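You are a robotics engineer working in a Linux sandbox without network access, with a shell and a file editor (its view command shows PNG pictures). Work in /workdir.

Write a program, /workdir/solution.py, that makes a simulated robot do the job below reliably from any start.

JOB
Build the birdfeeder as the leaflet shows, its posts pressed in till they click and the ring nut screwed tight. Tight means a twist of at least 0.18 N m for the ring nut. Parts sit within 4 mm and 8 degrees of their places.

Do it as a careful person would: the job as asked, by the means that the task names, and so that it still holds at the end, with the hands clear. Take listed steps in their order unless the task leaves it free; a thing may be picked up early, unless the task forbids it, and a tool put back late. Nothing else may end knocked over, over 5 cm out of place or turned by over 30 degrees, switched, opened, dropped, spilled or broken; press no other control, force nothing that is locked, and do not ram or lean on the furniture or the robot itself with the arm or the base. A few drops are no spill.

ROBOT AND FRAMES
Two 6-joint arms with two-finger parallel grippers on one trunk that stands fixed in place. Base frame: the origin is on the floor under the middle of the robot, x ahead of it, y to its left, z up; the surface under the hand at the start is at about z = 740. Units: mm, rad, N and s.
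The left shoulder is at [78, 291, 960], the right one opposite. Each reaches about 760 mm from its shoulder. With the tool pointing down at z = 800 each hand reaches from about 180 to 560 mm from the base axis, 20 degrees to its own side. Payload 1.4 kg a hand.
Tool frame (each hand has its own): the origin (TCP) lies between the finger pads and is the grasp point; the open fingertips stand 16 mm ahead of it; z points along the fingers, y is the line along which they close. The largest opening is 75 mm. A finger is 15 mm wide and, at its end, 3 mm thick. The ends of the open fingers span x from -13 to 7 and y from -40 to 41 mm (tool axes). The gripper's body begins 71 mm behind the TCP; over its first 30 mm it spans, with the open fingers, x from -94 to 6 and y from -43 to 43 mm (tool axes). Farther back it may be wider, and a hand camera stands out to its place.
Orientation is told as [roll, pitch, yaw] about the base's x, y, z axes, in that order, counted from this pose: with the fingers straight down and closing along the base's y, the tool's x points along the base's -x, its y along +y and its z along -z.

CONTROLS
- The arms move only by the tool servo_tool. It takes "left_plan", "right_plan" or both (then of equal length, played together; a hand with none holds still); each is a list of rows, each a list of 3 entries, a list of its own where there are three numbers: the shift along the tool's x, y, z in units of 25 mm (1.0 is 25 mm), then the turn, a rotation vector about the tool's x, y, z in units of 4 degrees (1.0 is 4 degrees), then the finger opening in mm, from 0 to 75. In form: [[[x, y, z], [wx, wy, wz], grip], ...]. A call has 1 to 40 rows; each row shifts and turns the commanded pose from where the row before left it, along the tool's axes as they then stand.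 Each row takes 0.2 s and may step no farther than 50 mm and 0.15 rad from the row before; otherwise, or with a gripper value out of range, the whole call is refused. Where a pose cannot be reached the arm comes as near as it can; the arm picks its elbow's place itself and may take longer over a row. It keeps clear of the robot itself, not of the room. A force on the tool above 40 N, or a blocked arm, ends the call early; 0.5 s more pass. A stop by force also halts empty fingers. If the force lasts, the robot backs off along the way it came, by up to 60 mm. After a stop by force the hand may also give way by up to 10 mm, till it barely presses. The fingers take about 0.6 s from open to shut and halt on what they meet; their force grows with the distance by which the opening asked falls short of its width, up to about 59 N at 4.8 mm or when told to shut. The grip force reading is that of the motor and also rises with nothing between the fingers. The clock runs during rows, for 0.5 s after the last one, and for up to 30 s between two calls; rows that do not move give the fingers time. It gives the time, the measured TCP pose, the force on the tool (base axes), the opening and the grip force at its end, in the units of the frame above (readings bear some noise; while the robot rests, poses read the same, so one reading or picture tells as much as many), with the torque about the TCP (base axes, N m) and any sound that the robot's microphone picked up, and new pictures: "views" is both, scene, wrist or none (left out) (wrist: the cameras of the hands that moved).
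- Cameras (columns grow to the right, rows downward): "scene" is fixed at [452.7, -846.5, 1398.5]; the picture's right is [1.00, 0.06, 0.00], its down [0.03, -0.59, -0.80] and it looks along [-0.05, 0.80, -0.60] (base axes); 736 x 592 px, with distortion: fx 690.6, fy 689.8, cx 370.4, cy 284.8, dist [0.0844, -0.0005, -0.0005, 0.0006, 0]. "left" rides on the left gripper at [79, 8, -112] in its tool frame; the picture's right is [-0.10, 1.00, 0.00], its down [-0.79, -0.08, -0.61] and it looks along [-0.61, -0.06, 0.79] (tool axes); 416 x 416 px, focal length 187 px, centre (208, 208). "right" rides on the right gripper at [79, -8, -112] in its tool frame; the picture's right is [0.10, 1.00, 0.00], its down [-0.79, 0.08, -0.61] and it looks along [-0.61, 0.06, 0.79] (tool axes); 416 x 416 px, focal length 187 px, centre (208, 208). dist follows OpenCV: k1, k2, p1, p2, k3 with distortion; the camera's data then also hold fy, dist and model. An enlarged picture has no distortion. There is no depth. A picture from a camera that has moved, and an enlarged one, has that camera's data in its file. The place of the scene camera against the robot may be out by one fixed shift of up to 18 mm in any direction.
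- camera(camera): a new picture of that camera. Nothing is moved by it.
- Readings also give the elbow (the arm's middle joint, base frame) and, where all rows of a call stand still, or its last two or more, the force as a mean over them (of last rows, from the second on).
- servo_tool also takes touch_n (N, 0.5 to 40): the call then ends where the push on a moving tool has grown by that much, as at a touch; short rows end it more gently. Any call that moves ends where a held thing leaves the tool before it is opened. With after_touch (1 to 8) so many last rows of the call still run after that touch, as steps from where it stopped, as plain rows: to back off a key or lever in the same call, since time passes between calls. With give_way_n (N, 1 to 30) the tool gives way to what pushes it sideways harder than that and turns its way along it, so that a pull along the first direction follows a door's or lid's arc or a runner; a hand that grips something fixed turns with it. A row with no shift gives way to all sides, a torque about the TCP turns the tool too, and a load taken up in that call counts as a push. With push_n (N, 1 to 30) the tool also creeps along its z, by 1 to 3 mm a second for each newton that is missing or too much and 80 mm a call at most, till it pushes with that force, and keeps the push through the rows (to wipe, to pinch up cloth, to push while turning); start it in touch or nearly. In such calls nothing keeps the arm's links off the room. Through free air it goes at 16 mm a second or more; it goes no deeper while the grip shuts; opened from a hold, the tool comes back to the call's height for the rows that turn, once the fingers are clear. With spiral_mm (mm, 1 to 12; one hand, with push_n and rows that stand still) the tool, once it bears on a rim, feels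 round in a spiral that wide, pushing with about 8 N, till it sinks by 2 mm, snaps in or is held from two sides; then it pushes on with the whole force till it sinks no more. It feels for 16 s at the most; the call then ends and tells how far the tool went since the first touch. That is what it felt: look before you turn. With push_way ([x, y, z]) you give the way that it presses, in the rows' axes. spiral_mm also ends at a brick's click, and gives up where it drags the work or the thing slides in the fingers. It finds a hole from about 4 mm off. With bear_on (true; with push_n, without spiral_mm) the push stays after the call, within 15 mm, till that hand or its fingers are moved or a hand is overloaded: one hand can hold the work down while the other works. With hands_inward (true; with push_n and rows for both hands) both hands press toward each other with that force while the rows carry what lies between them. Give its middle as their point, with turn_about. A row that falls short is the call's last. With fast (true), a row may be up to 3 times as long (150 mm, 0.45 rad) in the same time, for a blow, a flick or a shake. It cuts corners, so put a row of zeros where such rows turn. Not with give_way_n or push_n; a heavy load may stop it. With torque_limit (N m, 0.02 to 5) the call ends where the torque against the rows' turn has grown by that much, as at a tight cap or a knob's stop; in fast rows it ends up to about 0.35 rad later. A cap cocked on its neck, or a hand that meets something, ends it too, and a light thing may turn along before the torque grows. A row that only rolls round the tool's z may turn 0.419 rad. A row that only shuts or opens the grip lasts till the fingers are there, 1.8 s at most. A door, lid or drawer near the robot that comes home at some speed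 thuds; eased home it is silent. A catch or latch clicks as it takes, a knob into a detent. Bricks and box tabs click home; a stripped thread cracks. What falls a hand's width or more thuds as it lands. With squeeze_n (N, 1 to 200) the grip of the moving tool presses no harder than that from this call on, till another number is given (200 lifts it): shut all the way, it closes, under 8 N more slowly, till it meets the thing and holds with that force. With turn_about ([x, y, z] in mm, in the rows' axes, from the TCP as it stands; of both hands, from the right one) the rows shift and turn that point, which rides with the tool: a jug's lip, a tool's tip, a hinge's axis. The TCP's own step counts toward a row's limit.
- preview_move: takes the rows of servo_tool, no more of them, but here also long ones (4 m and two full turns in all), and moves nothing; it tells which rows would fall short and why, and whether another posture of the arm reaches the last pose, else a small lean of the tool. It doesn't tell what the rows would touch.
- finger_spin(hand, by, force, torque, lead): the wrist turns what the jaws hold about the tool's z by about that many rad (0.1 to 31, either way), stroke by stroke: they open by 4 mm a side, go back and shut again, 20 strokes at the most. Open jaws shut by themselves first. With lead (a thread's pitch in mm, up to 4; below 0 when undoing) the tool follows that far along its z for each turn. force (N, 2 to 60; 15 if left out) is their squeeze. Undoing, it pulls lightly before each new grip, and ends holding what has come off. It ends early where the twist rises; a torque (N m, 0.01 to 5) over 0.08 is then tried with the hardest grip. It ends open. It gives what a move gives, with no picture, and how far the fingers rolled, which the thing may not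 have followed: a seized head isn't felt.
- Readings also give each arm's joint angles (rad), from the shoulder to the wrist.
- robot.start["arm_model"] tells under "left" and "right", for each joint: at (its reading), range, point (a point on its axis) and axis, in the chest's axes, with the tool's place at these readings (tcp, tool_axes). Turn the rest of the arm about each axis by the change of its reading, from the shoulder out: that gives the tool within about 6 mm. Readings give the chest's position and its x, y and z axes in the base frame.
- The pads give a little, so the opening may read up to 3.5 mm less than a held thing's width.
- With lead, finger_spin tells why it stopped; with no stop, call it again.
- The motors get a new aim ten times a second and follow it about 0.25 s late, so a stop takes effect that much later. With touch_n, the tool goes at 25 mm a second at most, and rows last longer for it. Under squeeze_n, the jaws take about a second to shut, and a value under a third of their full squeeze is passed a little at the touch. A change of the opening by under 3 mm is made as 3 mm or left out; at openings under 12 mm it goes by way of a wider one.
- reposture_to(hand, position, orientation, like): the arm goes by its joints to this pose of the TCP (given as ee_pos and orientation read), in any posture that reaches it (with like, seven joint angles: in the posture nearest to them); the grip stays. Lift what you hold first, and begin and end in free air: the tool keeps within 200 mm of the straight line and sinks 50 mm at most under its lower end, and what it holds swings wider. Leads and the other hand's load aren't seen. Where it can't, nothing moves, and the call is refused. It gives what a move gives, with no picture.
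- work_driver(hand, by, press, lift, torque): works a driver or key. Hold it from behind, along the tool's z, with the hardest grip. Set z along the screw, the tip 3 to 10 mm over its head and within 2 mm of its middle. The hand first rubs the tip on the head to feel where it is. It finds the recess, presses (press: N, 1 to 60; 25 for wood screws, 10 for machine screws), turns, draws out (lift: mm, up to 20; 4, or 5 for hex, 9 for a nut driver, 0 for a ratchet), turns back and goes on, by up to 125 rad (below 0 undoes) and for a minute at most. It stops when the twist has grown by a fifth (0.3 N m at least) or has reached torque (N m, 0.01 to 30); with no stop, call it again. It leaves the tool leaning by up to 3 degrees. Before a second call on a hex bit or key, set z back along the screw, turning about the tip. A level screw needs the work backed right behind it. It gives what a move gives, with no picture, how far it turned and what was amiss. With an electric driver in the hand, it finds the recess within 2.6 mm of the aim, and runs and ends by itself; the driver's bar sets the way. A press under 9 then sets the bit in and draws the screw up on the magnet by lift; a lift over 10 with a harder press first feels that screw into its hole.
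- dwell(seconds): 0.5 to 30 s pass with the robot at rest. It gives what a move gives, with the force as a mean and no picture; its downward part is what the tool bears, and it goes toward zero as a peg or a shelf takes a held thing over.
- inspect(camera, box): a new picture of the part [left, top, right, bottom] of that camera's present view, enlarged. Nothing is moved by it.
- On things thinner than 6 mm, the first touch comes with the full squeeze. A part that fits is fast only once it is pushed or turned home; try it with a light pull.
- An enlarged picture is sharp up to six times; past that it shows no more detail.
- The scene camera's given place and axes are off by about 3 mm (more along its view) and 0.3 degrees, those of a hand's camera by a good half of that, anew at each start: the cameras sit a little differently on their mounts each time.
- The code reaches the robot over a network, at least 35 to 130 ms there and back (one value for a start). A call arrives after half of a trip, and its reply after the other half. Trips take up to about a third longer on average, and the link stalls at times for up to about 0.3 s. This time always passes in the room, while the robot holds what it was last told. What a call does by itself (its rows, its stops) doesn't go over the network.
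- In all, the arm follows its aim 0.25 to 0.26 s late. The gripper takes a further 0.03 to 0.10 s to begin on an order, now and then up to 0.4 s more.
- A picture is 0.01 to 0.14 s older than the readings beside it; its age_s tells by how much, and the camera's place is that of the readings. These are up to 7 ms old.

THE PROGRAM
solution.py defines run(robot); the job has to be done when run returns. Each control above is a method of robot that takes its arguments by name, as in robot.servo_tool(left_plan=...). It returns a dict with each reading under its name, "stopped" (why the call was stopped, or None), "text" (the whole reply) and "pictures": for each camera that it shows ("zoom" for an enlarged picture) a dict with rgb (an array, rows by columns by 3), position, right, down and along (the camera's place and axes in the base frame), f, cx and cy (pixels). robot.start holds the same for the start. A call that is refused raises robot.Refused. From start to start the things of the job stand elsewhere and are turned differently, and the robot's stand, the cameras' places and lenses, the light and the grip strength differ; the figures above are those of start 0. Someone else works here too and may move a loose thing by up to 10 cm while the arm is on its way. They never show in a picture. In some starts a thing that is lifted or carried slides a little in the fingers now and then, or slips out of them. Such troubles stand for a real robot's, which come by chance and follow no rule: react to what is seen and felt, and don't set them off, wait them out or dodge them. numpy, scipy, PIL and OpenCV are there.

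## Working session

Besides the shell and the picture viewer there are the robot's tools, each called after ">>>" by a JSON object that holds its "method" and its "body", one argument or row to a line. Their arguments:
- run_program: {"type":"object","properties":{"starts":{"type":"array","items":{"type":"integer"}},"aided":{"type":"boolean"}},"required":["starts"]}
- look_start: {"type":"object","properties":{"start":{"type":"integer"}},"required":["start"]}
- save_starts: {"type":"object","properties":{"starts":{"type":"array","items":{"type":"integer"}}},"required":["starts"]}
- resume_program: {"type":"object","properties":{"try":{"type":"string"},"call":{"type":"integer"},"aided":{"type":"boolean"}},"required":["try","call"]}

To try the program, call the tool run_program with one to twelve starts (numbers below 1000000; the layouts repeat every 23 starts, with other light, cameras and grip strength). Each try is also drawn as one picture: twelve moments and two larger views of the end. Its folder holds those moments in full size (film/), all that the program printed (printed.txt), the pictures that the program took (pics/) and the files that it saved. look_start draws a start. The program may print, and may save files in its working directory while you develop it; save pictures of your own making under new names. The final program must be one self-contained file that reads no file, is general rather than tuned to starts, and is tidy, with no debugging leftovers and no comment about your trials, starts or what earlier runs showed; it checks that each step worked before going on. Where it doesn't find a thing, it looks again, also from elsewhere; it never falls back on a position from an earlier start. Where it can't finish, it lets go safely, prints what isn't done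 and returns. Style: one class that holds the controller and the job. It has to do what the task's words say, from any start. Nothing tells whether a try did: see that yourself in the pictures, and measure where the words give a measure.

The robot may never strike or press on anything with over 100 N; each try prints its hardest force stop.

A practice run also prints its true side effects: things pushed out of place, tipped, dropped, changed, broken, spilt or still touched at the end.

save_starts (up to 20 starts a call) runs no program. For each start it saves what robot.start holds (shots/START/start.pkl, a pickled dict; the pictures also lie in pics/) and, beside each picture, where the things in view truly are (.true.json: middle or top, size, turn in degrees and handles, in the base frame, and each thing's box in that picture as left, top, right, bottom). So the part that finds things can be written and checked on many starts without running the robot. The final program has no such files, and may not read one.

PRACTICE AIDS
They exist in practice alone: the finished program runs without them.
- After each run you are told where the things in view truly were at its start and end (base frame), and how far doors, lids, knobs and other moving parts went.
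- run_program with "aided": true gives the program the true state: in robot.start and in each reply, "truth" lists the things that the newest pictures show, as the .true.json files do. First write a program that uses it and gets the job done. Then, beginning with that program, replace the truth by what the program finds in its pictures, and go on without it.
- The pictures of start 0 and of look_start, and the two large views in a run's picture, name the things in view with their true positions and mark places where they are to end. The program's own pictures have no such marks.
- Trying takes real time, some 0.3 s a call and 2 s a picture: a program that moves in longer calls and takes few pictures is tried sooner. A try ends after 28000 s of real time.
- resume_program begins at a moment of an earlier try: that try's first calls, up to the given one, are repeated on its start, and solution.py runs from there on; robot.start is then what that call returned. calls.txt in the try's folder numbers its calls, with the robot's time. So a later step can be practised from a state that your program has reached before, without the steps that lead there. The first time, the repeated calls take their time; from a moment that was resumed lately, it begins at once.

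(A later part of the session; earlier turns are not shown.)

View /workdir/pics/s114.png

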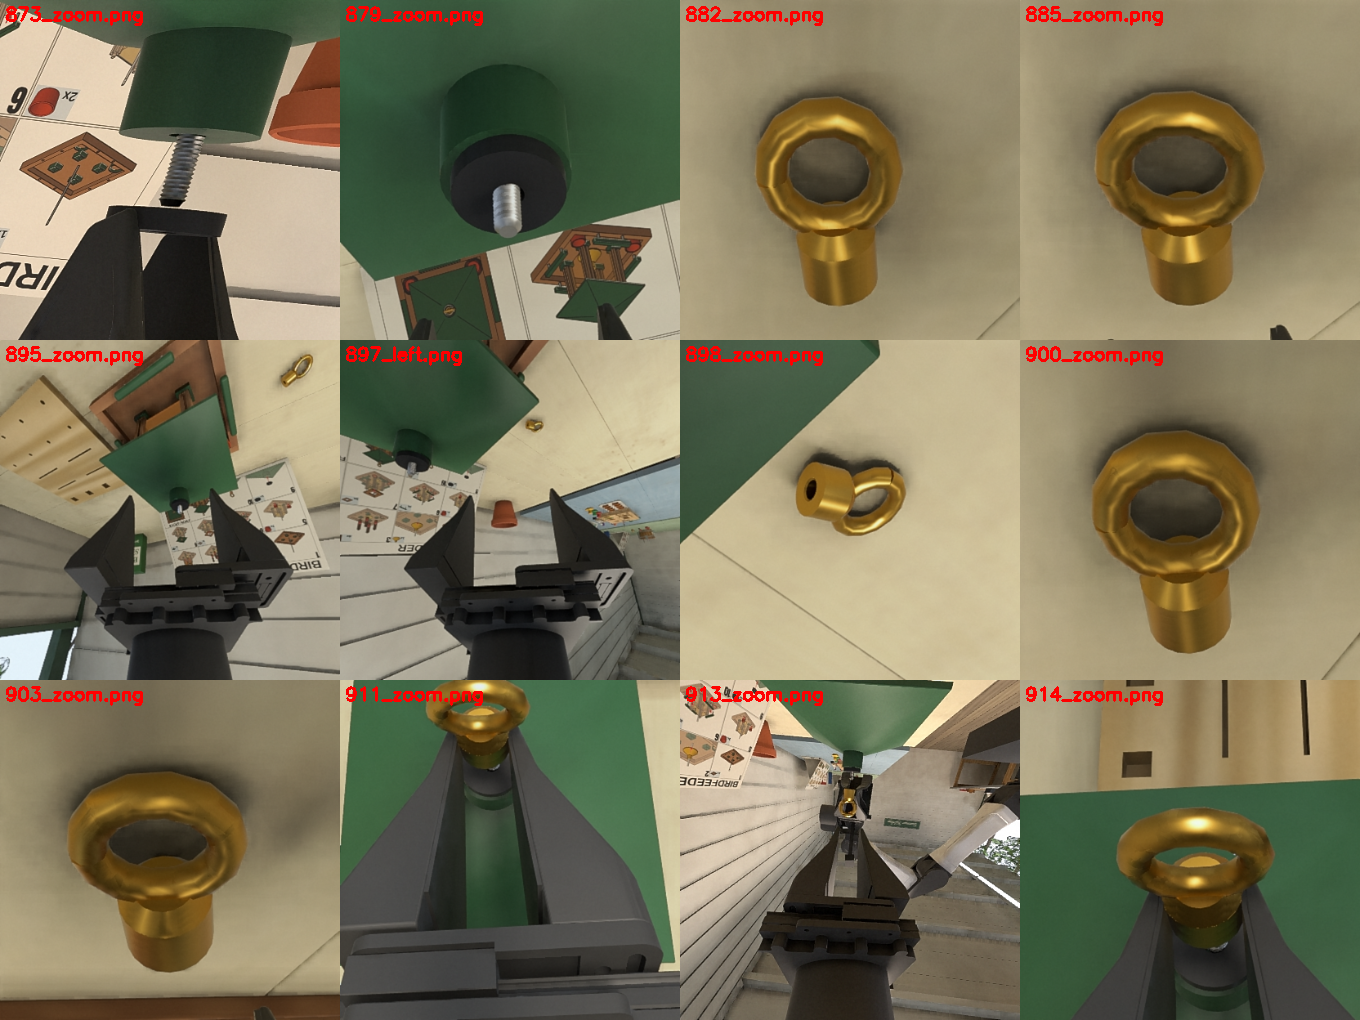

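>>> {"method": "run_program", "body": {
  "starts": [23000,23011,46012,69013,92014,115015,138016,161017,184018,207019,230020,777777]
}}

```text
start 23000: the program ran to its end; ended at 1478 s after 972 calls; force stops 0; side effects: none; picture: runs/072_start23000/film.png
truly, at the start (base frame, mm): birdfeeder base middle [435.0, 100.0, 851.0], turned -90.0 degrees; seed cone middle [310.0, 356.0, 761.0], turned 91.0 degrees; amber pane middle [468.0, -137.0, 798.0], turned -91.0 degrees; bird perch middle [251.0, -178.0, 761.0], turned -146.0 degrees; amber pane middle [467.0, -261.0, 798.0], turned -91.0 degrees; bird perch middle [589.0, 35.0, 761.0], turned -104.0 degrees; amber pane middle [416.0, -137.0, 798.0], turned -91.0 degrees; bird perch middle [252.0, 0.0, 761.0], turned -43.0 degrees; amber pane middle [415.0, -261.0, 798.0], turned -91.0 degrees; bird perch middle [654.0, -365.0, 761.0], turned -112.0 degrees; jelly cup middle [609.0, 178.0, 753.0], turned 144.0 degrees; jelly cup middle [259.0, 202.0, 753.0], turned -123.0 degrees; top frame middle [291.0, 491.0, 746.0], turned -169.0 degrees; birdfeeder roof middle [606.0, 424.0, 773.0], turned -77.0 degrees; roof washer middle [252.0, 98.0, 742.0], turned 177.0 degrees; corner post middle [526.0, -95.0, 812.0], turned -91.0 degrees
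truly, at the end (base frame, mm): birdfeeder base middle [445.0, 104.0, 851.0], turned -94.0 degrees; amber pane middle [448.0, 149.0, 818.0], turned -5.0 degrees; amber pane middle [400.0, 108.0, 818.0], turned -94.0 degrees; bird perch middle [437.0, -3.0, 769.0], turned 175.0 degrees; amber pane middle [490.0, 100.0, 818.0], turned -94.0 degrees; bird perch middle [551.0, 96.0, 769.0], turned 86.0 degrees; amber pane middle [441.0, 59.0, 818.0], turned 176.0 degrees; bird perch middle [338.0, 112.0, 769.0], turned -94.0 degrees; jelly cup middle [371.0, 189.0, 761.0], turned 128.0 degrees; jelly cup middle [361.0, 32.0, 761.0], turned 7.0 degrees; birdfeeder roof middle [445.0, 103.0, 913.0], turned -94.0 degrees; roof washer middle [444.0, 104.0, 948.0], turned -110.0 degrees; corner post middle [493.0, 145.0, 816.0], turned 176.0 degrees; corner post middle [396.0, 63.0, 816.0], turned -5.0 degrees; corner post middle [403.0, 152.0, 816.0], turned -94.0 degrees; corner post middle [486.0, 56.0, 816.0], turned -5.0 degrees
The birdfeeder is built.

start 23011: the program ran to its end; ended at 1953 s after 1082 calls; force stops 0; side effects: none; picture: runs/072_start23011/film.png
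truly, at the start (base frame, mm): birdfeeder base middle [415.0, 9.0, 851.0], turned -89.0 degrees; seed cone middle [369.0, 177.0, 761.0], turned -167.0 degrees; amber pane middle [428.0, -225.0, 798.0], turned -89.0 degrees; bird perch middle [263.0, -76.0, 761.0], turned 101.0 degrees; amber pane middle [430.0, -349.0, 798.0], turned -89.0 degrees; bird perch middle [544.0, -250.0, 761.0], turned 92.0 degrees; amber pane middle [376.0, -226.0, 798.0], turned -89.0 degrees; bird perch middle [415.0, -504.0, 761.0], turned -79.0 degrees; amber pane middle [378.0, -350.0, 798.0], turned -89.0 degrees; bird perch middle [221.0, -413.0, 761.0], turned 36.0 degrees; jelly cup middle [281.0, 177.0, 753.0], turned 175.0 degrees; jelly cup middle [590.0, 200.0, 753.0], turned 13.0 degrees; top frame middle [298.0, 367.0, 746.0], turned -61.0 degrees; birdfeeder roof middle [533.0, 365.0, 773.0], turned -109.0 degrees; roof washer middle [221.0, 159.0, 742.0], turned -169.0 degrees; corner post middle [484.0, -181.0, 812.0], turned -89.0 degrees
truly, at the end (base frame, mm): birdfeeder base middle [415.0, 9.0, 851.0], turned -89.0 degrees; seed cone middle [319.0, 21.0, 775.0], turned -62.0 degrees; amber pane middle [428.0, -225.0, 798.0], turned -89.0 degrees; bird perch middle [263.0, -76.0, 761.0], turned 101.0 degrees; amber pane middle [430.0, -349.0, 798.0], turned -89.0 degrees; bird perch middle [544.0, -250.0, 761.0], turned 92.0 degrees; amber pane middle [376.0, -226.0, 798.0], turned -89.0 degrees; bird perch middle [415.0, -504.0, 761.0], turned -79.0 degrees; amber pane middle [378.0, -350.0, 798.0], turned -89.0 degrees; bird perch middle [221.0, -413.0, 761.0], turned 36.0 degrees; jelly cup middle [281.0, 177.0, 753.0], turned 175.0 degrees; jelly cup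 middle [590.0, 200.0, 753.0], turned 13.0 degrees; top frame middle [298.0, 367.0, 746.0], turned -61.0 degrees; birdfeeder roof middle [533.0, 365.0, 773.0], turned -109.0 degrees; roof washer middle [221.0, 159.0, 742.0], turned -169.0 degrees; corner post middle [484.0, -181.0, 812.0], turned -89.0 degrees
Setback: the left arm was stopped on its way.
Setback: a cone cannot be found.
Setback: a cone cannot be found.
Setback: a cone cannot be found.
Setback: a cone cannot be found.
Setback: a cone cannot be found.
Setback: a cone cannot be found.
Not done: 1 of the parts "cone" not put in; 4 of the parts "post" not put in; 4 of the parts "pane" not put in; 2 of the parts "cup" not put in; 4 of the parts "perch" not put in; 1 of the parts "frame" not put in; 1 of the parts "roof" not put in; 1 of the parts "washer" not put in; 1 of the parts "nut" not put in; the ring nut is not screwed tight.

start 46012: the program ran to its end; ended at 1519 s after 966 calls; force stops 0; side effects: none; picture: runs/072_start46012/film.png
truly, at the start (base frame, mm): birdfeeder base middle [440.0, -37.0, 851.0], turned -88.0 degrees; seed cone middle [606.0, 152.0, 761.0], turned -121.0 degrees; amber pane middle [463.0, -279.0, 798.0], turned -92.0 degrees; bird perch middle [357.0, -267.0, 765.0], turned -92.0 degrees; amber pane middle [458.0, -403.0, 798.0], turned -92.0 degrees; bird perch middle [659.0, -441.0, 761.0], turned -143.0 degrees; amber pane middle [411.0, -277.0, 798.0], turned -92.0 degrees; bird perch middle [230.0, -202.0, 761.0], turned 91.0 degrees; amber pane middle [406.0, -401.0, 798.0], turned -92.0 degrees; bird perch middle [373.0, -562.0, 761.0], turned -23.0 degrees; jelly cup middle [602.0, 35.0, 753.0], turned 63.0 degrees; jelly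 cup middle [499.0, 166.0, 753.0], turned 129.0 degrees; top frame middle [326.0, 238.0, 746.0], turned 41.0 degrees; birdfeeder roof middle [567.0, 331.0, 773.0], turned -81.0 degrees; corner post middle [521.0, -238.0, 812.0], turned -92.0 degrees; corner post middle [519.0, -308.0, 812.0], turned -92.0 degrees
truly, at the end (base frame, mm): birdfeeder base middle [440.0, -4.0, 851.0], turned -95.0 degrees; seed cone middle [440.0, -4.0, 769.0], turned -156.0 degrees; amber pane middle [436.0, -49.0, 818.0], turned 175.0 degrees; amber pane middle [395.0, 0.0, 818.0], turned 85.0 degrees; bird perch middle [333.0, 6.0, 769.0], turned -95.0 degrees; amber pane middle [485.0, -8.0, 818.0], turned -95.0 degrees; bird perch middle [430.0, -111.0, 769.0], turned -5.0 degrees; bird perch middle [547.0, -14.0, 769.0], turned 85.0 degrees; jelly cup middle [368.0, 82.0, 761.0], turned 88.0 degrees; jelly cup middle [353.0, -76.0, 761.0], turned 158.0 degrees; birdfeeder roof middle [441.0, -5.0, 913.0], turned -96.0 degrees; roof washer middle [441.0, -4.0, 948.0], turned -8.0 degrees; corner post middle [391.0, -45.0, 816.0], turned -95.0 degrees; corner post middle [489.0, 37.0, 816.0], turned -95.0 degrees; corner post middle [481.0, -53.0, 816.0], turned -5.0 degrees; corner post middle [399.0, 45.0, 816.0], turned -5.0 degrees
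The birdfeeder is built.

start 69013: the program ran to its end; ended at 1616 s after 1013 calls; force stops 0; side effects: none; picture: runs/072_start69013/film.png
truly, at the start (base frame, mm): birdfeeder base middle [417.0, 86.0, 851.0], turned -84.0 degrees; seed cone middle [273.0, 298.0, 761.0], turned -72.0 degrees; amber pane middle [423.0, -183.0, 798.0], turned -90.0 degrees; bird perch middle [365.0, -76.0, 761.0], turned 10.0 degrees; amber pane middle [423.0, -307.0, 798.0], turned -90.0 degrees; bird perch middle [239.0, -257.0, 764.0], turned 142.0 degrees; amber pane middle [371.0, -183.0, 798.0], turned -90.0 degrees; bird perch middle [224.0, -126.0, 761.0], turned -60.0 degrees; amber pane middle [371.0, -307.0, 798.0], turned -90.0 degrees; bird perch middle [466.0, -447.0, 761.0], turned 150.0 degrees; jelly cup middle [432.0, 280.0, 753.0], turned -6.0 degrees; jelly cup middle [209.0, 58.0, 753.0], turned 47.0 degrees; top frame middle [296.0, 458.0, 746.0], turned 173.0 degrees; birdfeeder roof middle [565.0, 435.0, 773.0], turned 148.0 degrees; roof washer middle [205.0, 180.0, 742.0], turned 38.0 degrees; corner post middle [480.0, -140.0, 812.0], turned -90.0 degrees
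truly, at the end (base frame, mm): birdfeeder base middle [415.0, 88.0, 851.0], turned -86.0 degrees; bird perch middle [521.0, 96.0, 769.0], turned -85.0 degrees; amber pane middle [370.0, 85.0, 818.0], turned -86.0 degrees; bird perch middle [308.0, 80.0, 769.0], turned -85.0 degrees; bird perch middle [406.0, 194.0, 770.0], turned 4.0 degrees; jelly cup middle [341.0, 4.0, 761.0], turned -107.0 degrees; jelly cup middle [330.0, 161.0, 761.0], turned 139.0 degrees; top frame middle [415.0, 89.0, 880.0], turned 6.0 degrees; birdfeeder roof middle [415.0, 89.0, 913.0], turned 97.0 degrees; roof washer middle [414.0, 88.0, 948.0], turned 59.0 degrees; corner post middle [373.0, 40.0, 816.0], turned -85.0 degrees; corner post middle [366.0, 130.0, 816.0], turned -85.0 degrees; ring nut middle [415.0, 89.0, 973.0], turned 32.0 degrees; parts holder middle [375.0, -245.0, 749.0], turned -90.0 degrees
Setback: the frame was not where it had been.
Setback: the frame did not come up with the hand.
The birdfeeder is built.

start 92014: the program ran to its end; ended at 1589 s after 1019 calls; force stops 0; side effects: none; picture: runs/072_start92014/film.png
truly, at the start (base frame, mm): birdfeeder base middle [340.0, 2.0, 851.0], turned -93.0 degrees; seed cone middle [570.0, -64.0, 761.0], turned -33.0 degrees; amber pane middle [436.0, -226.0, 798.0], turned -77.0 degrees; bird perch middle [331.0, -242.0, 765.0], turned -77.0 degrees; amber pane middle [464.0, -347.0, 798.0], turned -77.0 degrees; bird perch middle [595.0, -216.0, 761.0], turned -100.0 degrees; amber pane middle [385.0, -238.0, 798.0], turned -77.0 degrees; bird perch middle [223.0, -290.0, 746.0], turned -68.0 degrees; amber pane middle [413.0, -358.0, 798.0], turned -77.0 degrees; bird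 perch middle [306.0, -453.0, 761.0], turned -31.0 degrees; jelly cup middle [522.0, 42.0, 753.0], turned -95.0 degrees; jelly cup middle [557.0, 220.0, 753.0], turned 118.0 degrees; top frame middle [351.0, 336.0, 746.0], turned 27.0 degrees; birdfeeder roof middle [558.0, 450.0, 773.0], turned -102.0 degrees; roof washer middle [632.0, 47.0, 742.0], turned 77.0 degrees; corner post middle [482.0, -171.0, 812.0], turned -77.0 degrees
truly, at the end (base frame, mm): birdfeeder base middle [337.0, -10.0, 851.0], turned -100.0 degrees; bird perch middle [442.0, -28.0, 769.0], turned -100.0 degrees; bird perch middle [319.0, -116.0, 769.0], turned 170.0 degrees; amber pane middle [329.0, -55.0, 818.0], turned 170.0 degrees; bird perch middle [231.0, 8.0, 769.0], turned -100.0 degrees; jelly cup middle [245.0, -75.0, 761.0], turned -110.0 degrees; jelly cup middle [272.0, 81.0, 761.0], turned 93.0 degrees; birdfeeder roof middle [337.0, -11.0, 913.0], turned 171.0 degrees; roof washer middle [337.0, -11.0, 948.0], turned 156.0 degrees; corner post middle [374.0, -62.0, 816.0], turned -100.0 degrees; corner post middle [285.0, -47.0, 816.0], turned -100.0 degrees; corner post middle [300.0, 42.0, 816.0], turned -10.0 degrees; ring nut middle [337.0, -11.0, 973.0], turned -81.0 degrees; parts holder middle [403.0, -297.0, 749.0], turned -77.0 degrees
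Setback: the washer was not gripped well.
The birdfeeder is built.

start 115015: the program ran to its end; ended at 1582 s after 1010 calls; force stops 0; side effects: none; picture: runs/072_start115015/film.png
truly, at the start (base frame, mm): birdfeeder base middle [485.0, 150.0, 851.0], turned -90.0 degrees; seed cone middle [662.0, 228.0, 761.0], turned -149.0 degrees; amber pane middle [523.0, -83.0, 798.0], turned -90.0 degrees; bird perch middle [672.0, -244.0, 761.0], turned -140.0 degrees; amber pane middle [523.0, -207.0, 798.0], turned -90.0 degrees; bird perch middle [542.0, -371.0, 761.0], turned -104.0 degrees; amber pane middle [471.0, -83.0, 798.0], turned -90.0 degrees; bird perch middle [314.0, 180.0, 761.0], turned 125.0 degrees; amber pane middle [471.0, -207.0, 798.0], turned -90.0 degrees; bird perch middle [309.0, -44.0, 761.0], turned -59.0 degrees; jelly cup middle [529.0, 326.0, 753.0], turned 84.0 degrees; jelly cup middle [310.0, 324.0, 753.0], turned -17.0 degrees; top frame middle [361.0, 537.0, 746.0], turned -73.0 degrees; birdfeeder roof middle [583.0, 558.0, 773.0], turned 123.0 degrees; roof washer middle [315.0, 270.0, 742.0], turned 3.0 degrees; corner post middle [580.0, -40.0, 812.0], turned -90.0 degrees
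truly, at the end (base frame, mm): birdfeeder base middle [480.0, 154.0, 851.0], turned -92.0 degrees; seed cone middle [479.0, 154.0, 769.0], turned -105.0 degrees; amber pane middle [481.0, 198.0, 818.0], turned -2.0 degrees; bird perch middle [483.0, 261.0, 769.0], turned -1.0 degrees; amber pane middle [435.0, 155.0, 818.0], turned -92.0 degrees; bird perch middle [373.0, 157.0, 769.0], turned -92.0 degrees; amber pane middle [525.0, 152.0, 818.0], turned -92.0 degrees; bird perch middle [477.0, 47.0, 769.0], turned 178.0 degrees; amber pane middle [479.0, 109.0, 818.0], turned 178.0 degrees; bird perch middle [587.0, 150.0, 769.0], turned -92.0 degrees; jelly cup middle [402.0, 236.0, 761.0], turned 67.0 degrees; jelly cup middle [397.0, 77.0, 761.0], turned -55.0 degrees; birdfeeder roof middle [480.0, 153.0, 913.0], turned 87.0 degrees; roof washer middle [479.0, 153.0, 948.0], turned 76.0 degrees; corner post middle [523.0, 108.0, 816.0], turned 0.0 degrees; corner post middle [526.0, 197.0, 816.0], turned 179.0 degrees
The birdfeeder is built.

start 138016: the program ran to its end; ended at 1593 s after 1052 calls; force stops 0; side effects: none; picture: runs/072_start138016/film.png
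truly, at the start (base frame, mm): birdfeeder base middle [435.0, -50.0, 851.0], turned -90.0 degrees; seed cone middle [267.0, 51.0, 761.0], turned -95.0 degrees; amber pane middle [483.0, -286.0, 798.0], turned -90.0 degrees; bird perch middle [257.0, -467.0, 761.0], turned -119.0 degrees; amber pane middle [483.0, -410.0, 798.0], turned -90.0 degrees; bird perch middle [350.0, -516.0, 761.0], turned 118.0 degrees; amber pane middle [431.0, -285.0, 798.0], turned -90.0 degrees; bird perch middle [608.0, -260.0, 761.0], turned 85.0 degrees; amber pane middle [431.0, -409.0, 798.0], turned -90.0 degrees; bird perch middle [486.0, -524.0, 761.0], turned -177.0 degrees; jelly cup middle [593.0, 44.0, 753.0], turned -2.0 degrees; jelly cup middle [598.0, -150.0, 753.0], turned -142.0 degrees; top frame middle [290.0, 325.0, 746.0], turned -86.0 degrees; birdfeeder roof middle [497.0, 217.0, 773.0], turned -12.0 degrees; roof washer middle [283.0, 116.0, 742.0], turned 11.0 degrees; corner post middle [541.0, -243.0, 812.0], turned -90.0 degrees
truly, at the end (base frame, mm): birdfeeder base middle [441.0, -51.0, 851.0], turned -91.0 degrees; seed cone middle [440.0, -51.0, 769.0], turned -82.0 degrees; amber pane middle [396.0, -50.0, 818.0], turned -91.0 degrees; bird perch middle [548.0, -54.0, 769.0], turned 89.0 degrees; amber pane middle [440.0, -96.0, 818.0], turned -1.0 degrees; amber pane middle [486.0, -52.0, 818.0], turned -91.0 degrees; bird perch middle [334.0, -48.0, 769.0], turned 89.0 degrees; amber pane middle [442.0, -6.0, 818.0], turned -1.0 degrees; bird perch middle [438.0, -158.0, 769.0], turned 179.0 degrees; jelly cup middle [361.0, -128.0, 761.0], turned -96.0 degrees; top frame middle [442.0, -50.0, 880.0], turned -91.0 degrees; birdfeeder roof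 middle [442.0, -50.0, 913.0], turned -3.0 degrees; roof washer middle [442.0, -51.0, 948.0], turned -35.0 degrees; corner post middle [485.0, -97.0, 816.0], turned -2.0 degrees; corner post middle [487.0, -7.0, 816.0], turned -91.0 degrees; corner post middle [397.0, -5.0, 816.0], turned -91.0 degrees
Setback: the cone was not where it had been.
The birdfeeder is built.

start 161017: the program ran to its end; ended at 1573 s after 1026 calls; force stops 0; side effects: none; picture: runs/072_start161017/film.png
truly, at the start (base frame, mm): birdfeeder base middle [481.0, 0.0, 851.0], turned -90.0 degrees; seed cone middle [508.0, 186.0, 761.0], turned -112.0 degrees; amber pane middle [490.0, -238.0, 798.0], turned -94.0 degrees; bird perch middle [385.0, -222.0, 765.0], turned -94.0 degrees; amber pane middle [481.0, -362.0, 798.0], turned -94.0 degrees; bird perch middle [610.0, -252.0, 761.0], turned -93.0 degrees; amber pane middle [439.0, -234.0, 798.0], turned -94.0 degrees; bird perch middle [305.0, 75.0, 761.0], turned 126.0 degrees; amber pane middle [429.0, -358.0, 798.0], turned -94.0 degrees; bird perch middle [729.0, -374.0, 761.0], turned -108.0 degrees; jelly cup middle [649.0, 86.0, 753.0], turned 87.0 degrees; jelly cup middle [355.0, 163.0, 753.0], turned -149.0 degrees; top frame middle [367.0, 428.0, 746.0], turned 106.0 degrees; birdfeeder roof middle [578.0, 358.0, 773.0], turned 64.0 degrees; roof washer middle [289.0, 166.0, 742.0], turned 125.0 degrees; corner post middle [551.0, -200.0, 812.0], turned -94.0 degrees
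truly, at the end (base frame, mm): birdfeeder base middle [479.0, -1.0, 851.0], turned -92.0 degrees; seed cone middle [479.0, -1.0, 769.0], turned -129.0 degrees; amber pane middle [434.0, 0.0, 818.0], turned -92.0 degrees; bird perch middle [482.0, 106.0, 769.0], turned 178.0 degrees; amber pane middle [477.0, -46.0, 818.0], turned -2.0 degrees; bird perch middle [476.0, -109.0, 770.0], turned 178.0 degrees; amber pane middle [524.0, -3.0, 818.0], turned -92.0 degrees; bird perch middle [586.0, -5.0, 769.0], turned 88.0 degrees; amber pane middle [480.0, 44.0, 818.0], turned -2.0 degrees; bird perch middle [372.0, 2.0, 769.0], turned -92.0 degrees; jelly cup middle [402.0, 79.0, 761.0], turned 99.0 degrees; jelly cup middle [397.0, -78.0, 761.0], turned -167.0 degrees; birdfeeder roof middle [478.0, -2.0, 913.0], turned -2.0 degrees; roof washer middle [479.0, -2.0, 948.0], turned -161.0 degrees; corner post middle [432.0, -45.0, 816.0], turned -92.0 degrees; corner post middle [522.0, -48.0, 816.0], turned -2.0 degrees
The birdfeeder is built.

start 184018: the program ran to its end; ended at 1220 s after 823 calls; force stops 0; side effects: none; picture: runs/072_start184018/film.png
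truly, at the start (base frame, mm): birdfeeder base middle [517.0, 70.0, 851.0], turned -178.0 degrees; seed cone middle [513.0, 254.0, 761.0], turned -97.0 degrees; amber pane middle [500.0, -190.0, 798.0], turned -95.0 degrees; bird perch middle [396.0, -172.0, 765.0], turned -95.0 degrees; amber pane middle [489.0, -314.0, 798.0], turned -95.0 degrees; bird perch middle [623.0, -166.0, 761.0], turned 86.0 degrees; amber pane middle [449.0, -185.0, 798.0], turned -95.0 degrees; bird perch middle [342.0, 35.0, 761.0], turned 124.0 degrees; amber pane middle [437.0, -309.0, 798.0], turned -95.0 degrees; bird perch middle [270.0, -345.0, 761.0], turned -88.0 degrees; jelly cup middle [644.0, 275.0, 753.0], turned -39.0 degrees; jelly cup middle [379.0, 249.0, 753.0], turned 53.0 degrees; top frame middle [304.0, 467.0, 746.0], turned 126.0 degrees; birdfeeder roof middle [503.0, 393.0, 773.0], turned 88.0 degrees; roof washer middle [266.0, 76.0, 742.0], turned -143.0 degrees; corner post middle [561.0, -153.0, 812.0], turned -95.0 degrees
truly, at the end (base frame, mm): birdfeeder base middle [488.0, 23.0, 851.0], turned 170.0 degrees; seed cone middle [488.0, 24.0, 769.0], turned -121.0 degrees; amber pane middle [495.0, 67.0, 818.0], turned -10.0 degrees; bird perch middle [594.0, 6.0, 769.0], turned -99.0 degrees; amber pane middle [481.0, -21.0, 818.0], turned 170.0 degrees; bird perch middle [626.0, -167.0, 746.0], turned 78.0 degrees; amber pane middle [533.0, 16.0, 818.0], turned -100.0 degrees; bird perch middle [470.0, -82.0, 769.0], turned -10.0 degrees; amber pane middle [444.0, 31.0, 818.0], turned -100.0 degrees; bird perch middle [506.0, 127.0, 770.0], turned -10.0 degrees; jelly cup middle [423.0, 115.0, 761.0], turned -92.0 degrees; jelly cup middle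 [580.0, 88.0, 761.0], turned 13.0 degrees; top frame middle [304.0, 467.0, 746.0], turned 126.0 degrees; birdfeeder roof middle [503.0, 393.0, 773.0], turned 88.0 degrees; corner post middle [540.0, 60.0, 816.0], turned 170.0 degrees; corner post middle [436.0, -14.0, 816.0], turned -99.0 degrees
Setback: the base was not where it had been.
Setback: the perch was not where it had been.
Setback: the perch was not gripped well.
Setback: the perch cannot be brought to its place.
Setback: the perch cannot be brought to its place.
Setback: the perch cannot be brought to its place.
Setback: the perch cannot be brought to its place.
Setback: the perch cannot be brought to its place.
Setback: the perch cannot be brought to its place.
Not done: 1 of the parts "perch" not put in; 1 of the parts "frame" not put in; 1 of the parts "roof" not put in; 1 of the parts "washer" not put in; 1 of the parts "nut" not put in; the ring nut is not screwed tight.

start 207019: the program ran to its end; ended at 1532 s after 974 calls; force stops 0; side effects: none; picture: runs/072_start207019/film.png
truly, at the start (base frame, mm): birdfeeder base middle [435.0, 0.0, 851.0], turned -90.0 degrees; seed cone middle [511.0, 164.0, 761.0], turned 0.0 degrees; amber pane middle [473.0, -233.0, 798.0], turned -90.0 degrees; bird perch middle [255.0, -106.0, 761.0], turned -140.0 degrees; amber pane middle [473.0, -357.0, 798.0], turned -90.0 degrees; bird perch middle [661.0, -364.0, 761.0], turned -12.0 degrees; amber pane middle [421.0, -233.0, 798.0], turned -90.0 degrees; bird perch middle [613.0, -282.0, 761.0], turned 135.0 degrees; amber pane middle [421.0, -357.0, 798.0], turned -90.0 degrees; bird perch middle [572.0, -511.0, 761.0], turned -165.0 degrees; jelly cup middle [363.0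, 167.0, 753.0], turned -31.0 degrees; jelly cup middle [279.0, 1.0, 753.0], turned -97.0 degrees; top frame middle [320.0, 369.0, 746.0], turned -15.0 degrees; birdfeeder roof middle [528.0, 339.0, 773.0], turned -118.0 degrees; roof washer middle [246.0, 56.0, 742.0], turned 175.0 degrees; corner post middle [530.0, -190.0, 812.0], turned -90.0 degrees
truly, at the end (base frame, mm): birdfeeder base middle [439.0, 20.0, 851.0], turned -100.0 degrees; seed cone middle [439.0, 19.0, 769.0], turned 21.0 degrees; amber pane middle [394.0, 27.0, 818.0], turned -100.0 degrees; amber pane middle [431.0, -25.0, 818.0], turned -10.0 degrees; bird perch middle [333.0, 38.0, 769.0], turned 80.0 degrees; amber pane middle [483.0, 12.0, 818.0], turned -100.0 degrees; bird perch middle [420.0, -86.0, 769.0], turned 170.0 degrees; amber pane middle [446.0, 64.0, 818.0], turned -10.0 degrees; bird perch middle [544.0, 1.0, 769.0], turned -100.0 degrees; birdfeeder roof middle [439.0, 19.0, 913.0], turned 173.0 degrees; roof washer middle [438.0, 19.0, 948.0], turned 134.0 degrees; corner post middle [386.0, -17.0, 816.0], turned -100.0 degrees; corner post middle [475.0, -33.0, 816.0], turned -11.0 degrees; corner post middle [491.0, 56.0, 816.0], turned -101.0 degrees; corner post middle [402.0, 72.0, 816.0], turned -100.0 degrees; ring nut middle [439.0, 19.0, 973.0], turned -76.0 degrees
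The birdfeeder is built.

start 230020: the program ran to its end; ended at 1693 s after 1041 calls; force stops 0; side effects: none; picture: runs/072_start230020/film.png
truly, at the start (base frame, mm): birdfeeder base middle [428.0, 15.0, 851.0], turned -90.0 degrees; seed cone middle [532.0, 182.0, 761.0], turned 175.0 degrees; amber pane middle [468.0, -225.0, 798.0], turned -90.0 degrees; bird perch middle [250.0, -331.0, 761.0], turned 68.0 degrees; amber pane middle [468.0, -349.0, 798.0], turned -90.0 degrees; bird perch middle [598.0, -277.0, 761.0], turned -76.0 degrees; amber pane middle [416.0, -225.0, 798.0], turned -90.0 degrees; bird perch middle [312.0, -357.0, 765.0], turned -89.0 degrees; amber pane middle [416.0, -349.0, 798.0], turned -90.0 degrees; bird perch middle [418.0, -516.0, 761.0], turned -175.0 degrees; jelly cup middle [313.0, 224.0, 753.0], turned 88.0 degrees; jelly cup middle [258.0, 152.0, 753.0], turned 43.0 degrees; top frame middle [305.0, 442.0, 746.0], turned 1.0 degrees; birdfeeder roof middle [553.0, 409.0, 773.0], turned -42.0 degrees; roof washer middle [376.0, 293.0, 742.0], turned -18.0 degrees; corner post middle [525.0, -181.0, 812.0], turned -90.0 degrees
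truly, at the end (base frame, mm): birdfeeder base middle [428.0, 16.0, 851.0], turned -92.0 degrees; seed cone middle [427.0, 17.0, 769.0], turned 142.0 degrees; amber pane middle [383.0, 18.0, 818.0], turned -92.0 degrees; bird perch middle [432.0, 124.0, 769.0], turned -2.0 degrees; amber pane middle [426.0, -28.0, 818.0], turned -2.0 degrees; bird perch middle [321.0, 20.0, 769.0], turned 88.0 degrees; bird perch middle [424.0, -91.0, 769.0], turned -2.0 degrees; amber pane middle [430.0, 62.0, 818.0], turned -2.0 degrees; bird perch middle [535.0, 12.0, 769.0], turned -92.0 degrees; jelly cup middle [509.0, 92.0, 761.0], turned 56.0 degrees; birdfeeder roof middle [428.0, 16.0, 913.0], turned -90.0 degrees; roof washer middle [427.0, 16.0, 948.0], turned -157.0 degrees; corner post middle [381.0, -27.0, 816.0], turned -92.0 degrees; corner post middle [471.0, -30.0, 816.0], turned -92.0 degrees; corner post middle [475.0, 60.0, 816.0], turned -93.0 degrees; corner post middle [385.0, 63.0, 816.0], turned -2.0 degrees
The birdfeeder is built.

start 777777: the program ran to its end; ended at 1469 s after 944 calls; force stops 0; side effects: none; picture: runs/072_start777777/film.png
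truly, at the start (base frame, mm): birdfeeder base middle [418.0, -60.0, 851.0], turned 175.0 degrees; seed cone middle [404.0, 134.0, 761.0], turned 75.0 degrees; amber pane middle [473.0, -283.0, 798.0], turned -90.0 degrees; bird perch middle [431.0, -509.0, 761.0], turned 41.0 degrees; amber pane middle [473.0, -407.0, 798.0], turned -90.0 degrees; bird perch middle [737.0, -428.0, 761.0], turned 159.0 degrees; amber pane middle [421.0, -283.0, 798.0], turned -90.0 degrees; bird perch middle [247.0, -154.0, 761.0], turned -87.0 degrees; amber pane middle [421.0, -407.0, 798.0], turned -90.0 degrees; bird perch middle [249.0, -311.0, 761.0], turned 57.0 degrees; jelly cup middle [286.0, 180.0, 753.0], turned -159.0 degrees; jelly cup middle [577.0, 127.0, 753.0], turned -162.0 degrees; top frame middle [334.0, 298.0, 746.0], turned -12.0 degrees; birdfeeder roof middle [548.0, 335.0, 773.0], turned -142.0 degrees; roof washer middle [226.0, 76.0, 742.0], turned 91.0 degrees; corner post middle [530.0, -240.0, 812.0], turned -90.0 degrees
truly, at the end (base frame, mm): birdfeeder base middle [420.0, -60.0, 851.0], turned 175.0 degrees; amber pane middle [375.0, -57.0, 818.0], turned -95.0 degrees; bird perch middle [430.0, 46.0, 769.0], turned -5.0 degrees; amber pane middle [425.0, -15.0, 818.0], turned -5.0 degrees; bird perch middle [314.0, -50.0, 769.0], turned -95.0 degrees; amber pane middle [417.0, -105.0, 818.0], turned -5.0 degrees; bird perch middle [526.0, -70.0, 770.0], turned -95.0 degrees; amber pane middle [466.0, -64.0, 818.0], turned 85.0 degrees; bird perch middle [411.0, -166.0, 769.0], turned -5.0 degrees; jelly cup middle [507.0, 12.0, 761.0], turned 178.0 degrees; jelly cup middle [348.0, 25.0, 761.0], turned 146.0 degrees; birdfeeder roof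 middle [420.0, -60.0, 913.0], turned 173.0 degrees; roof washer middle [421.0, -61.0, 948.0], turned 23.0 degrees; corner post middle [461.0, -109.0, 816.0], turned -5.0 degrees; corner post middle [469.0, -20.0, 816.0], turned -95.0 degrees; corner post middle [380.0, -11.0, 816.0], turned -95.0 degrees
The birdfeeder is built.
```

```bash
cd /workdir && cat dev/tail.py dev/x_job.py && cat dev/rp.py && cat dev/st.py
```

```text
# ================= dev =================
import pickle, time, os, traceback, sys
np.set_printoptions(precision=2,suppress=True,linewidth=170)
T0=time.time()
DEV=Record(b=None,proxy=None,views=[],moves=[])
def log(*a):
    with open('log.txt','a') as f: print('[%d %.0fs %.0fw]'%(DEV.proxy.n,DEV.b.reading['t'],time.time()-T0) if DEV.b else '',*a,file=f)
def draw(v,items,scale=1,obstacles=()):
    im=cv2.resize(v.rgb[...,::-1],None,fx=scale,fy=scale,interpolation=cv2.INTER_CUBIC)
    for sh,T in items:
        P,uv,n=samples(v,sh,T,obstacles)
        if not len(P): continue
        d,w=nearest_edges(v,uv,n,2)
        for p,dd,ww in zip((uv+0.5)*scale-0.5,d,w):
            cv2.circle(im,tuple(np.round(p*16).astype(int).tolist()),14,(255,255,0) if abs(dd)<1.2 and ww>0.2 else (255,0,255),-1,cv2.LINE_AA,4)
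    return im
def ty(T):
    z=T[:3,2]; y=T[:3,1]; yaw=np.arctan2(-y[0],y[1]); return '%d/%d/%d'%(np.degrees(yaw),np.degrees(np.arctan2(z[0]*cos(yaw)+z[1]*sin(yaw),-z[2])),np.degrees(np.arcsin(y[2])))
def g6(a,b): 
    g=gap(a,b); return np.r_[g[:3],np.degrees(g[3:])]
def p6(T): return np.r_[T[:3,3],np.degrees(turn_of(T))].round(1)
class Proxy:
    def __init__(s,robot,n=0): s._r=robot; s.n=n; s.start=robot.start; s.Refused=robot.Refused; s.truth=robot.start.get('truth')
    def __getattr__(s,name):
        f=getattr(s._r,name)
        def call(**k):
            s.n+=1; r=f(**k)
            if r.get('truth'): s.truth=r['truth']
            if name not in('inspect','camera'):
                extra=[l for l in r['text'].split('\n') if l.split(':')[0].strip() not in r and l.strip()]
                snd={k2:v for k2,v in r.items() if (not k2.startswith(('left','right','chest','t','pictures')) or 'reach' in k2 or 'slip' in k2 or 'slid' in k2) and v}
                snd={k2:v for k2,v in snd.items() if not k2.startswith(('stopped in','hardest','stops so'))}
                if snd or extra: log('   reply',str(snd)[:260],extra)
                DEV.moves.append(dict(n=s.n,name=name,k=k,aims=[a.aim for a in DEV.b.arms],r={a:b for a,b in r.items() if a not in('pictures','text','truth')}))
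            return r
        return call
_fit=fit; _locate=locate
def locate(views,shape,start,spread,obstacles=(),*a,**k):
    r=_locate(views,shape,start,spread,obstacles,*a,**k); kind=([n for n,s in SHAPES.items() if np.allclose(s.low,shape.low)]+['barrel' if shape is BARREL else 'capped' if shape is CAPPED_CROWN else 'crown'])[0]; who=sys._getframe(1).f_code.co_name
    if sys._getframe(2).f_code.co_name=='confirm' and who=='<genexpr>': who='confirm'
    if who not in('<genexpr>','<listcomp>'):
        log('  fit',who,kind,'q%.2f'%r.quality,r.count,g6(start,r.pose)); [keep(v,kind,shape,r,obstacles,who,i) for i,v in enumerate(views)]
    return r
def keep(v,kind,shape,r,obstacles,who,i=0):
    os.makedirs('v',exist_ok=True); name='v/%04d_%s_%s_%d'%(DEV.proxy.n,who,kind,i)
    while os.path.exists(name+'.jpg'): name+='b'
    cv2.imwrite(name+'.jpg',draw(v,[(shape,r.pose)],1,obstacles))
    pickle.dump(dict(png=cv2.imencode('.png',v.rgb)[1],f=v.f,centre=v.centre,camera=v.camera,balls=v.balls,pose=r.pose,quality=r.quality,count=r.count,kind=kind,things=[(t.kind,t.pose) for t in DEV.b.things if t.grip is None],obstacles=[([n for n,s in SHAPES.items() if s is o][0],w) for o,w in obstacles if any(s is o for s in SHAPES.values())]),open(name+'.pkl','wb'))
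def checkpoint(tag=''):
    b=DEV.b; os.makedirs('state',exist_ok=True); log('CHECKPOINT',tag)
    pickle.dump(({k:v for k,v in b.__dict__.items() if k not in('robot','reading')},{k:v for k,v in b.reading.items() if k!='pictures'},DEV.proxy.start),open('state/%d.pkl'%DEV.proxy.n,'wb'))
    pickle.dump(DEV.moves,open('moves.pkl','wb'))
    print(DEV.proxy.n,b.reading['t'],*b.reading['left_ee_pos'],*b.reading['right_ee_pos'],file=open('state/index.txt','a'))
def begin(robot):
    DEV.proxy=Proxy(robot)
    if robot.start['t']>0.01:
        def far(l):
            v=[float(x) for x in l.split()[1:]]; return abs(v[0]-robot.start['t'])+norm(np.r_[robot.start['left_ee_pos'],robot.start['right_ee_pos']]-v[1:])
        import glob
        _,folder,n=min(((far(l),f.split('/')[3],l.split()[0]) for f in sorted(glob.glob('/workdir/runs/%s/state/index.txt'%open('/workdir/dev/hint.txt').read().strip()))[::-1] for l in open(f)),key=lambda x:x[0])
        state,reading,start=pickle.load(open('/workdir/runs/%s/state/%s.pkl'%(folder,n),'rb'))
        b=Builder.__new__(Builder); b.__dict__.update(state); b.robot=DEV.proxy; b.reading={**reading,**{k:v for k,v in robot.start.items() if k in reading}}; DEV.proxy.start=start; DEV.proxy.n=int(n); DEV.b=b
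        [t.__dict__.setdefault('takes',0) for t in b.things]
        log('resumed',folder,n,reading['t'],[g6(pose(reading[a.name+'_ee_pos']),pose(b.reading[a.name+'_ee_pos']))[:3] for a in b.arms])
        return b,True
    DEV.b=Builder(DEV.proxy); return DEV.b,False
def wrap(name,after=None):
    f=getattr(Builder,name)
    def g(self,*a,**k):
        log(name,*[getattr(x,'name',None) or getattr(x,'kind',None) or (x if isinstance(x,(str,int,float)) or (isinstance(x,list) and len(x) and isinstance(x[0],str)) else p6(x) if getattr(x,'shape',0)==(4,4) else '') for x in a])
        try: r=f(self,*a,**k)
        except RuntimeError as e: log(name,'RAISED',e); raise
        if after: after(self,r,*a)
        return r
    setattr(Builder,name,g)
_identify=Builder.identify
def identify(self,arm,kind,rough):
    got=[]; global fit; f=fit
    def spy(*a,**k): r=_fit(*a,**k); got.append((r,a[0][0])); return r
    fit=spy
    try: r=_identify(self,arm,kind,rough)
    finally: fit=f
    if got:
        x,v=max(got,key=lambda g:g[0].count*g[0].quality**2+1000*hasattr(g[0],'score')); keep(v,kind,FULL_RACK if kind=='rack' else SHAPES[kind],x,self.standing(),'id')
        log('  identify',kind,'OK' if r else 'no','s%.2f/%.2f q%.2f'%(rough[0].score,getattr(x,'score',-1),x.quality),x.count,p6(x.pose))
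    else: log('  identify',kind,'nothing',p6(rough[0].pose))
    return r
Builder.identify=identify
for name in ('scan','search','calibrate','refind'): wrap(name)
NO_REFIND=True

def after_plan(b,r,*a):
    if r.value==-np.inf: return log('  no plan')
    log('  plan',r.arm.name,'v%.1f'%r.value,r.thing.pose[:2,3],ty(r.thing.pose@r.pick),'->',r.place[:2,3],ty(b.base.pose@r.place@r.grip),'rel',r.release,'grip',r.grip[:3,3])
wrap('plan',after_plan)
wrap('grasp',lambda b,r,p:log('  held',b.width(p.arm),g6(inv(p.grip),inv(p.thing.grip))))
wrap('line_up',lambda b,r,p:log('  offset',b.offset(p)))

def st(b,p,tag):
    arm=p.arm
    log(tag,b.offset(p),'rot',g6(b.goal(p,0),b.tool(arm))[3:],'F',b.reading[arm.name+'_contact_force'],'lag',(arm.aim-arm.read)[:3,3],'w',b.width(arm))
def spy(name):
    f=getattr(Builder,name)
    def g(self,arm,*a,**k):
        r=f(self,arm,*a,**k); p=getattr(self,'p',None)
        if p and p.arm is arm and arm.load is p.thing and norm(self.offset(p)[:2])<30: st(self,p,'    '+name+'<'+sys._getframe(1).f_code.co_name)
        return r
    setattr(Builder,name,g)
for name in ('creep','glide','step'): spy(name)
for name in ('enter','lower','press','let_go','set_down'): wrap(name,lambda b,r,*p:log('  ->',r))
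wrap('watch',lambda b,r,p,g:log('  NO EYE',len(g)) if p.eye is None else log('  eye',(b.base.pose@p.eye)[:3,3]-(b.base.pose@p.place)[:3,3],ty(b.tool(b.other(p.arm)))))
wrap('measure_load',lambda b,r,p:st(b,p,'  seen %s'%r))
_ti=Builder.install
def install(b,kind):
    b.p=b.task if any(a.load for a in b.arms) else None; r=_ti(b,kind); checkpoint('placed '+kind); return r
Builder.install=install
_take=Builder.grasp
def grasp(b,p): b.p=p; return _take(b,p)
Builder.grasp=grasp
wrap('draw_nearer'); wrap('draw',lambda b,r,w:log('  drawn',w,b.base.pose[:2,3])); wrap('line_up',lambda b,r,p:checkpoint('lined '+p.thing.kind)); wrap('install'); wrap('screw'); wrap('hand_over'); wrap('take'); wrap('withdraw')
for name in ('confirm','strayed','redirect','find_base'): wrap(name,lambda b,r,*p:log('  ->',r))
_rec=Builder.recover
def recover(b):
    e=sys.exc_info()[1]
    if type(e) is not RuntimeError: log('BUG',traceback.format_exc())
    checkpoint('trouble'); b.trouble=getattr(b,'trouble',0)+1
    for a in b.arms: b.look(a)
    log('TROUBLE',e,[(t['name'],t['centre'],t.get('tilt')) for t in DEV.proxy.truth or [] if b.task and b.task.thing.kind in t['name']]); _rec(b)
Builder.recover=recover
wrap('nut_height',lambda b,r,*a:log('  h',r and round(r,2),b.base.pose[:2,3]))
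_survey=Builder.survey
def run(robot):
    b,resumed=begin(robot)
    def survey(b):
        if not resumed: _survey(b); checkpoint('survey')
    Builder.survey=survey
    try:
        b.build(); log('END',b.flaws); checkpoint('end')
        for a in b.arms: b.travel(a,shift(250,440*a.side,1030)@pointing(-0.9*a.side,0.25))
    except Exception: log(traceback.format_exc()); print('EXC'); checkpoint('exc')
wrap('caught',lambda b,r,*p:log('  caught ->',r))
"""replay a recorded run: b=at(run,state,n) gives a Builder whose robot returns the recorded replies from call n+1 on"""
exec(open('/workdir/dev/st.py').read())
def g6(a,b):
    g=gap(a,b); return np.r_[g[:3],np.degrees(g[3:])]
class Fake:
    Refused=KeyError
    def __init__(s,run,start):
        s.run=run; s.start=start; s.dir='/workdir/runs/'+run
        s.moves={m['n']:m for m in pickle.load(open(s.dir+'/moves.pkl','rb'))}
        calls=[l.split() for l in open(s.dir+'/calls.txt') if l.split()[0].isdigit()]
        pc=[int(c[0]) for c in calls if c[3] in('inspect','camera')]
        fs=sorted((f for f in glob.glob(s.dir+'/pics/*.png') if not f.split('/')[-1].startswith('000')),key=lambda f:int(f.split('/')[-1].split('_')[0]))
        assert len(pc)>=len(fs),(len(pc),len(fs))
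        s.pics=dict(zip(pc[-len(fs):],fs)); s.n=0
    def picture(s,n):
        f=s.pics[n]; d=json.load(open(f[:-3]+'json')); d['rgb']=cv2.imread(f)[...,::-1].copy(); return d
    def servo_tool(s,**k):
        s.n+=1; return {'stopped':None,'text':'',**s.moves[s.n]['r']}
    def camera(s,camera,box=None):
        s.n+=1; p=s.picture(s.n); return {'pictures':{'zoom':p,camera:p}}
    inspect=camera
def at(run,state,n=None):
    b=load(run,state); b.robot=Fake(run,b.robot.start); goto(b,state if n is None else n); return b
def goto(b,n):
    f=b.robot; f.n=n; m=f.moves[max(k for k in f.moves if k<=n)]; b.note({'stopped':None,'text':'',**m['r']})
def tiles(ims,per=4,size=400):
    ims=[cv2.resize(i,(size,size),interpolation=cv2.INTER_AREA) for i in ims]; ims+=[ims[0]*0]*(-len(ims)%per)
    cv2.imwrite('/workdir/pics/a.png',np.vstack([np.hstack(ims[k:k+per]) for k in range(0,len(ims),per)]))
def bright(v,g=0.55): return Record(**{**vars(v),'rgb':(255*(v.rgb/255.)**g).astype(np.uint8)})
exec(open('/workdir/dev/off.py').read())
exec(compile(''.join(open(f).read() for f in sorted(glob.glob('/workdir/src/[e-z]_*.py'))),'class','exec'))
def load(run,n):
    state,reading,start=pickle.load(open('/workdir/runs/%s/state/%s.pkl'%(run,n),'rb'))
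    b=Builder.__new__(Builder); b.__dict__.update(state); b.reading=reading; b.robot=Record(start=start); [t.__dict__.setdefault('takes',0) for t in b.things]; return b
```

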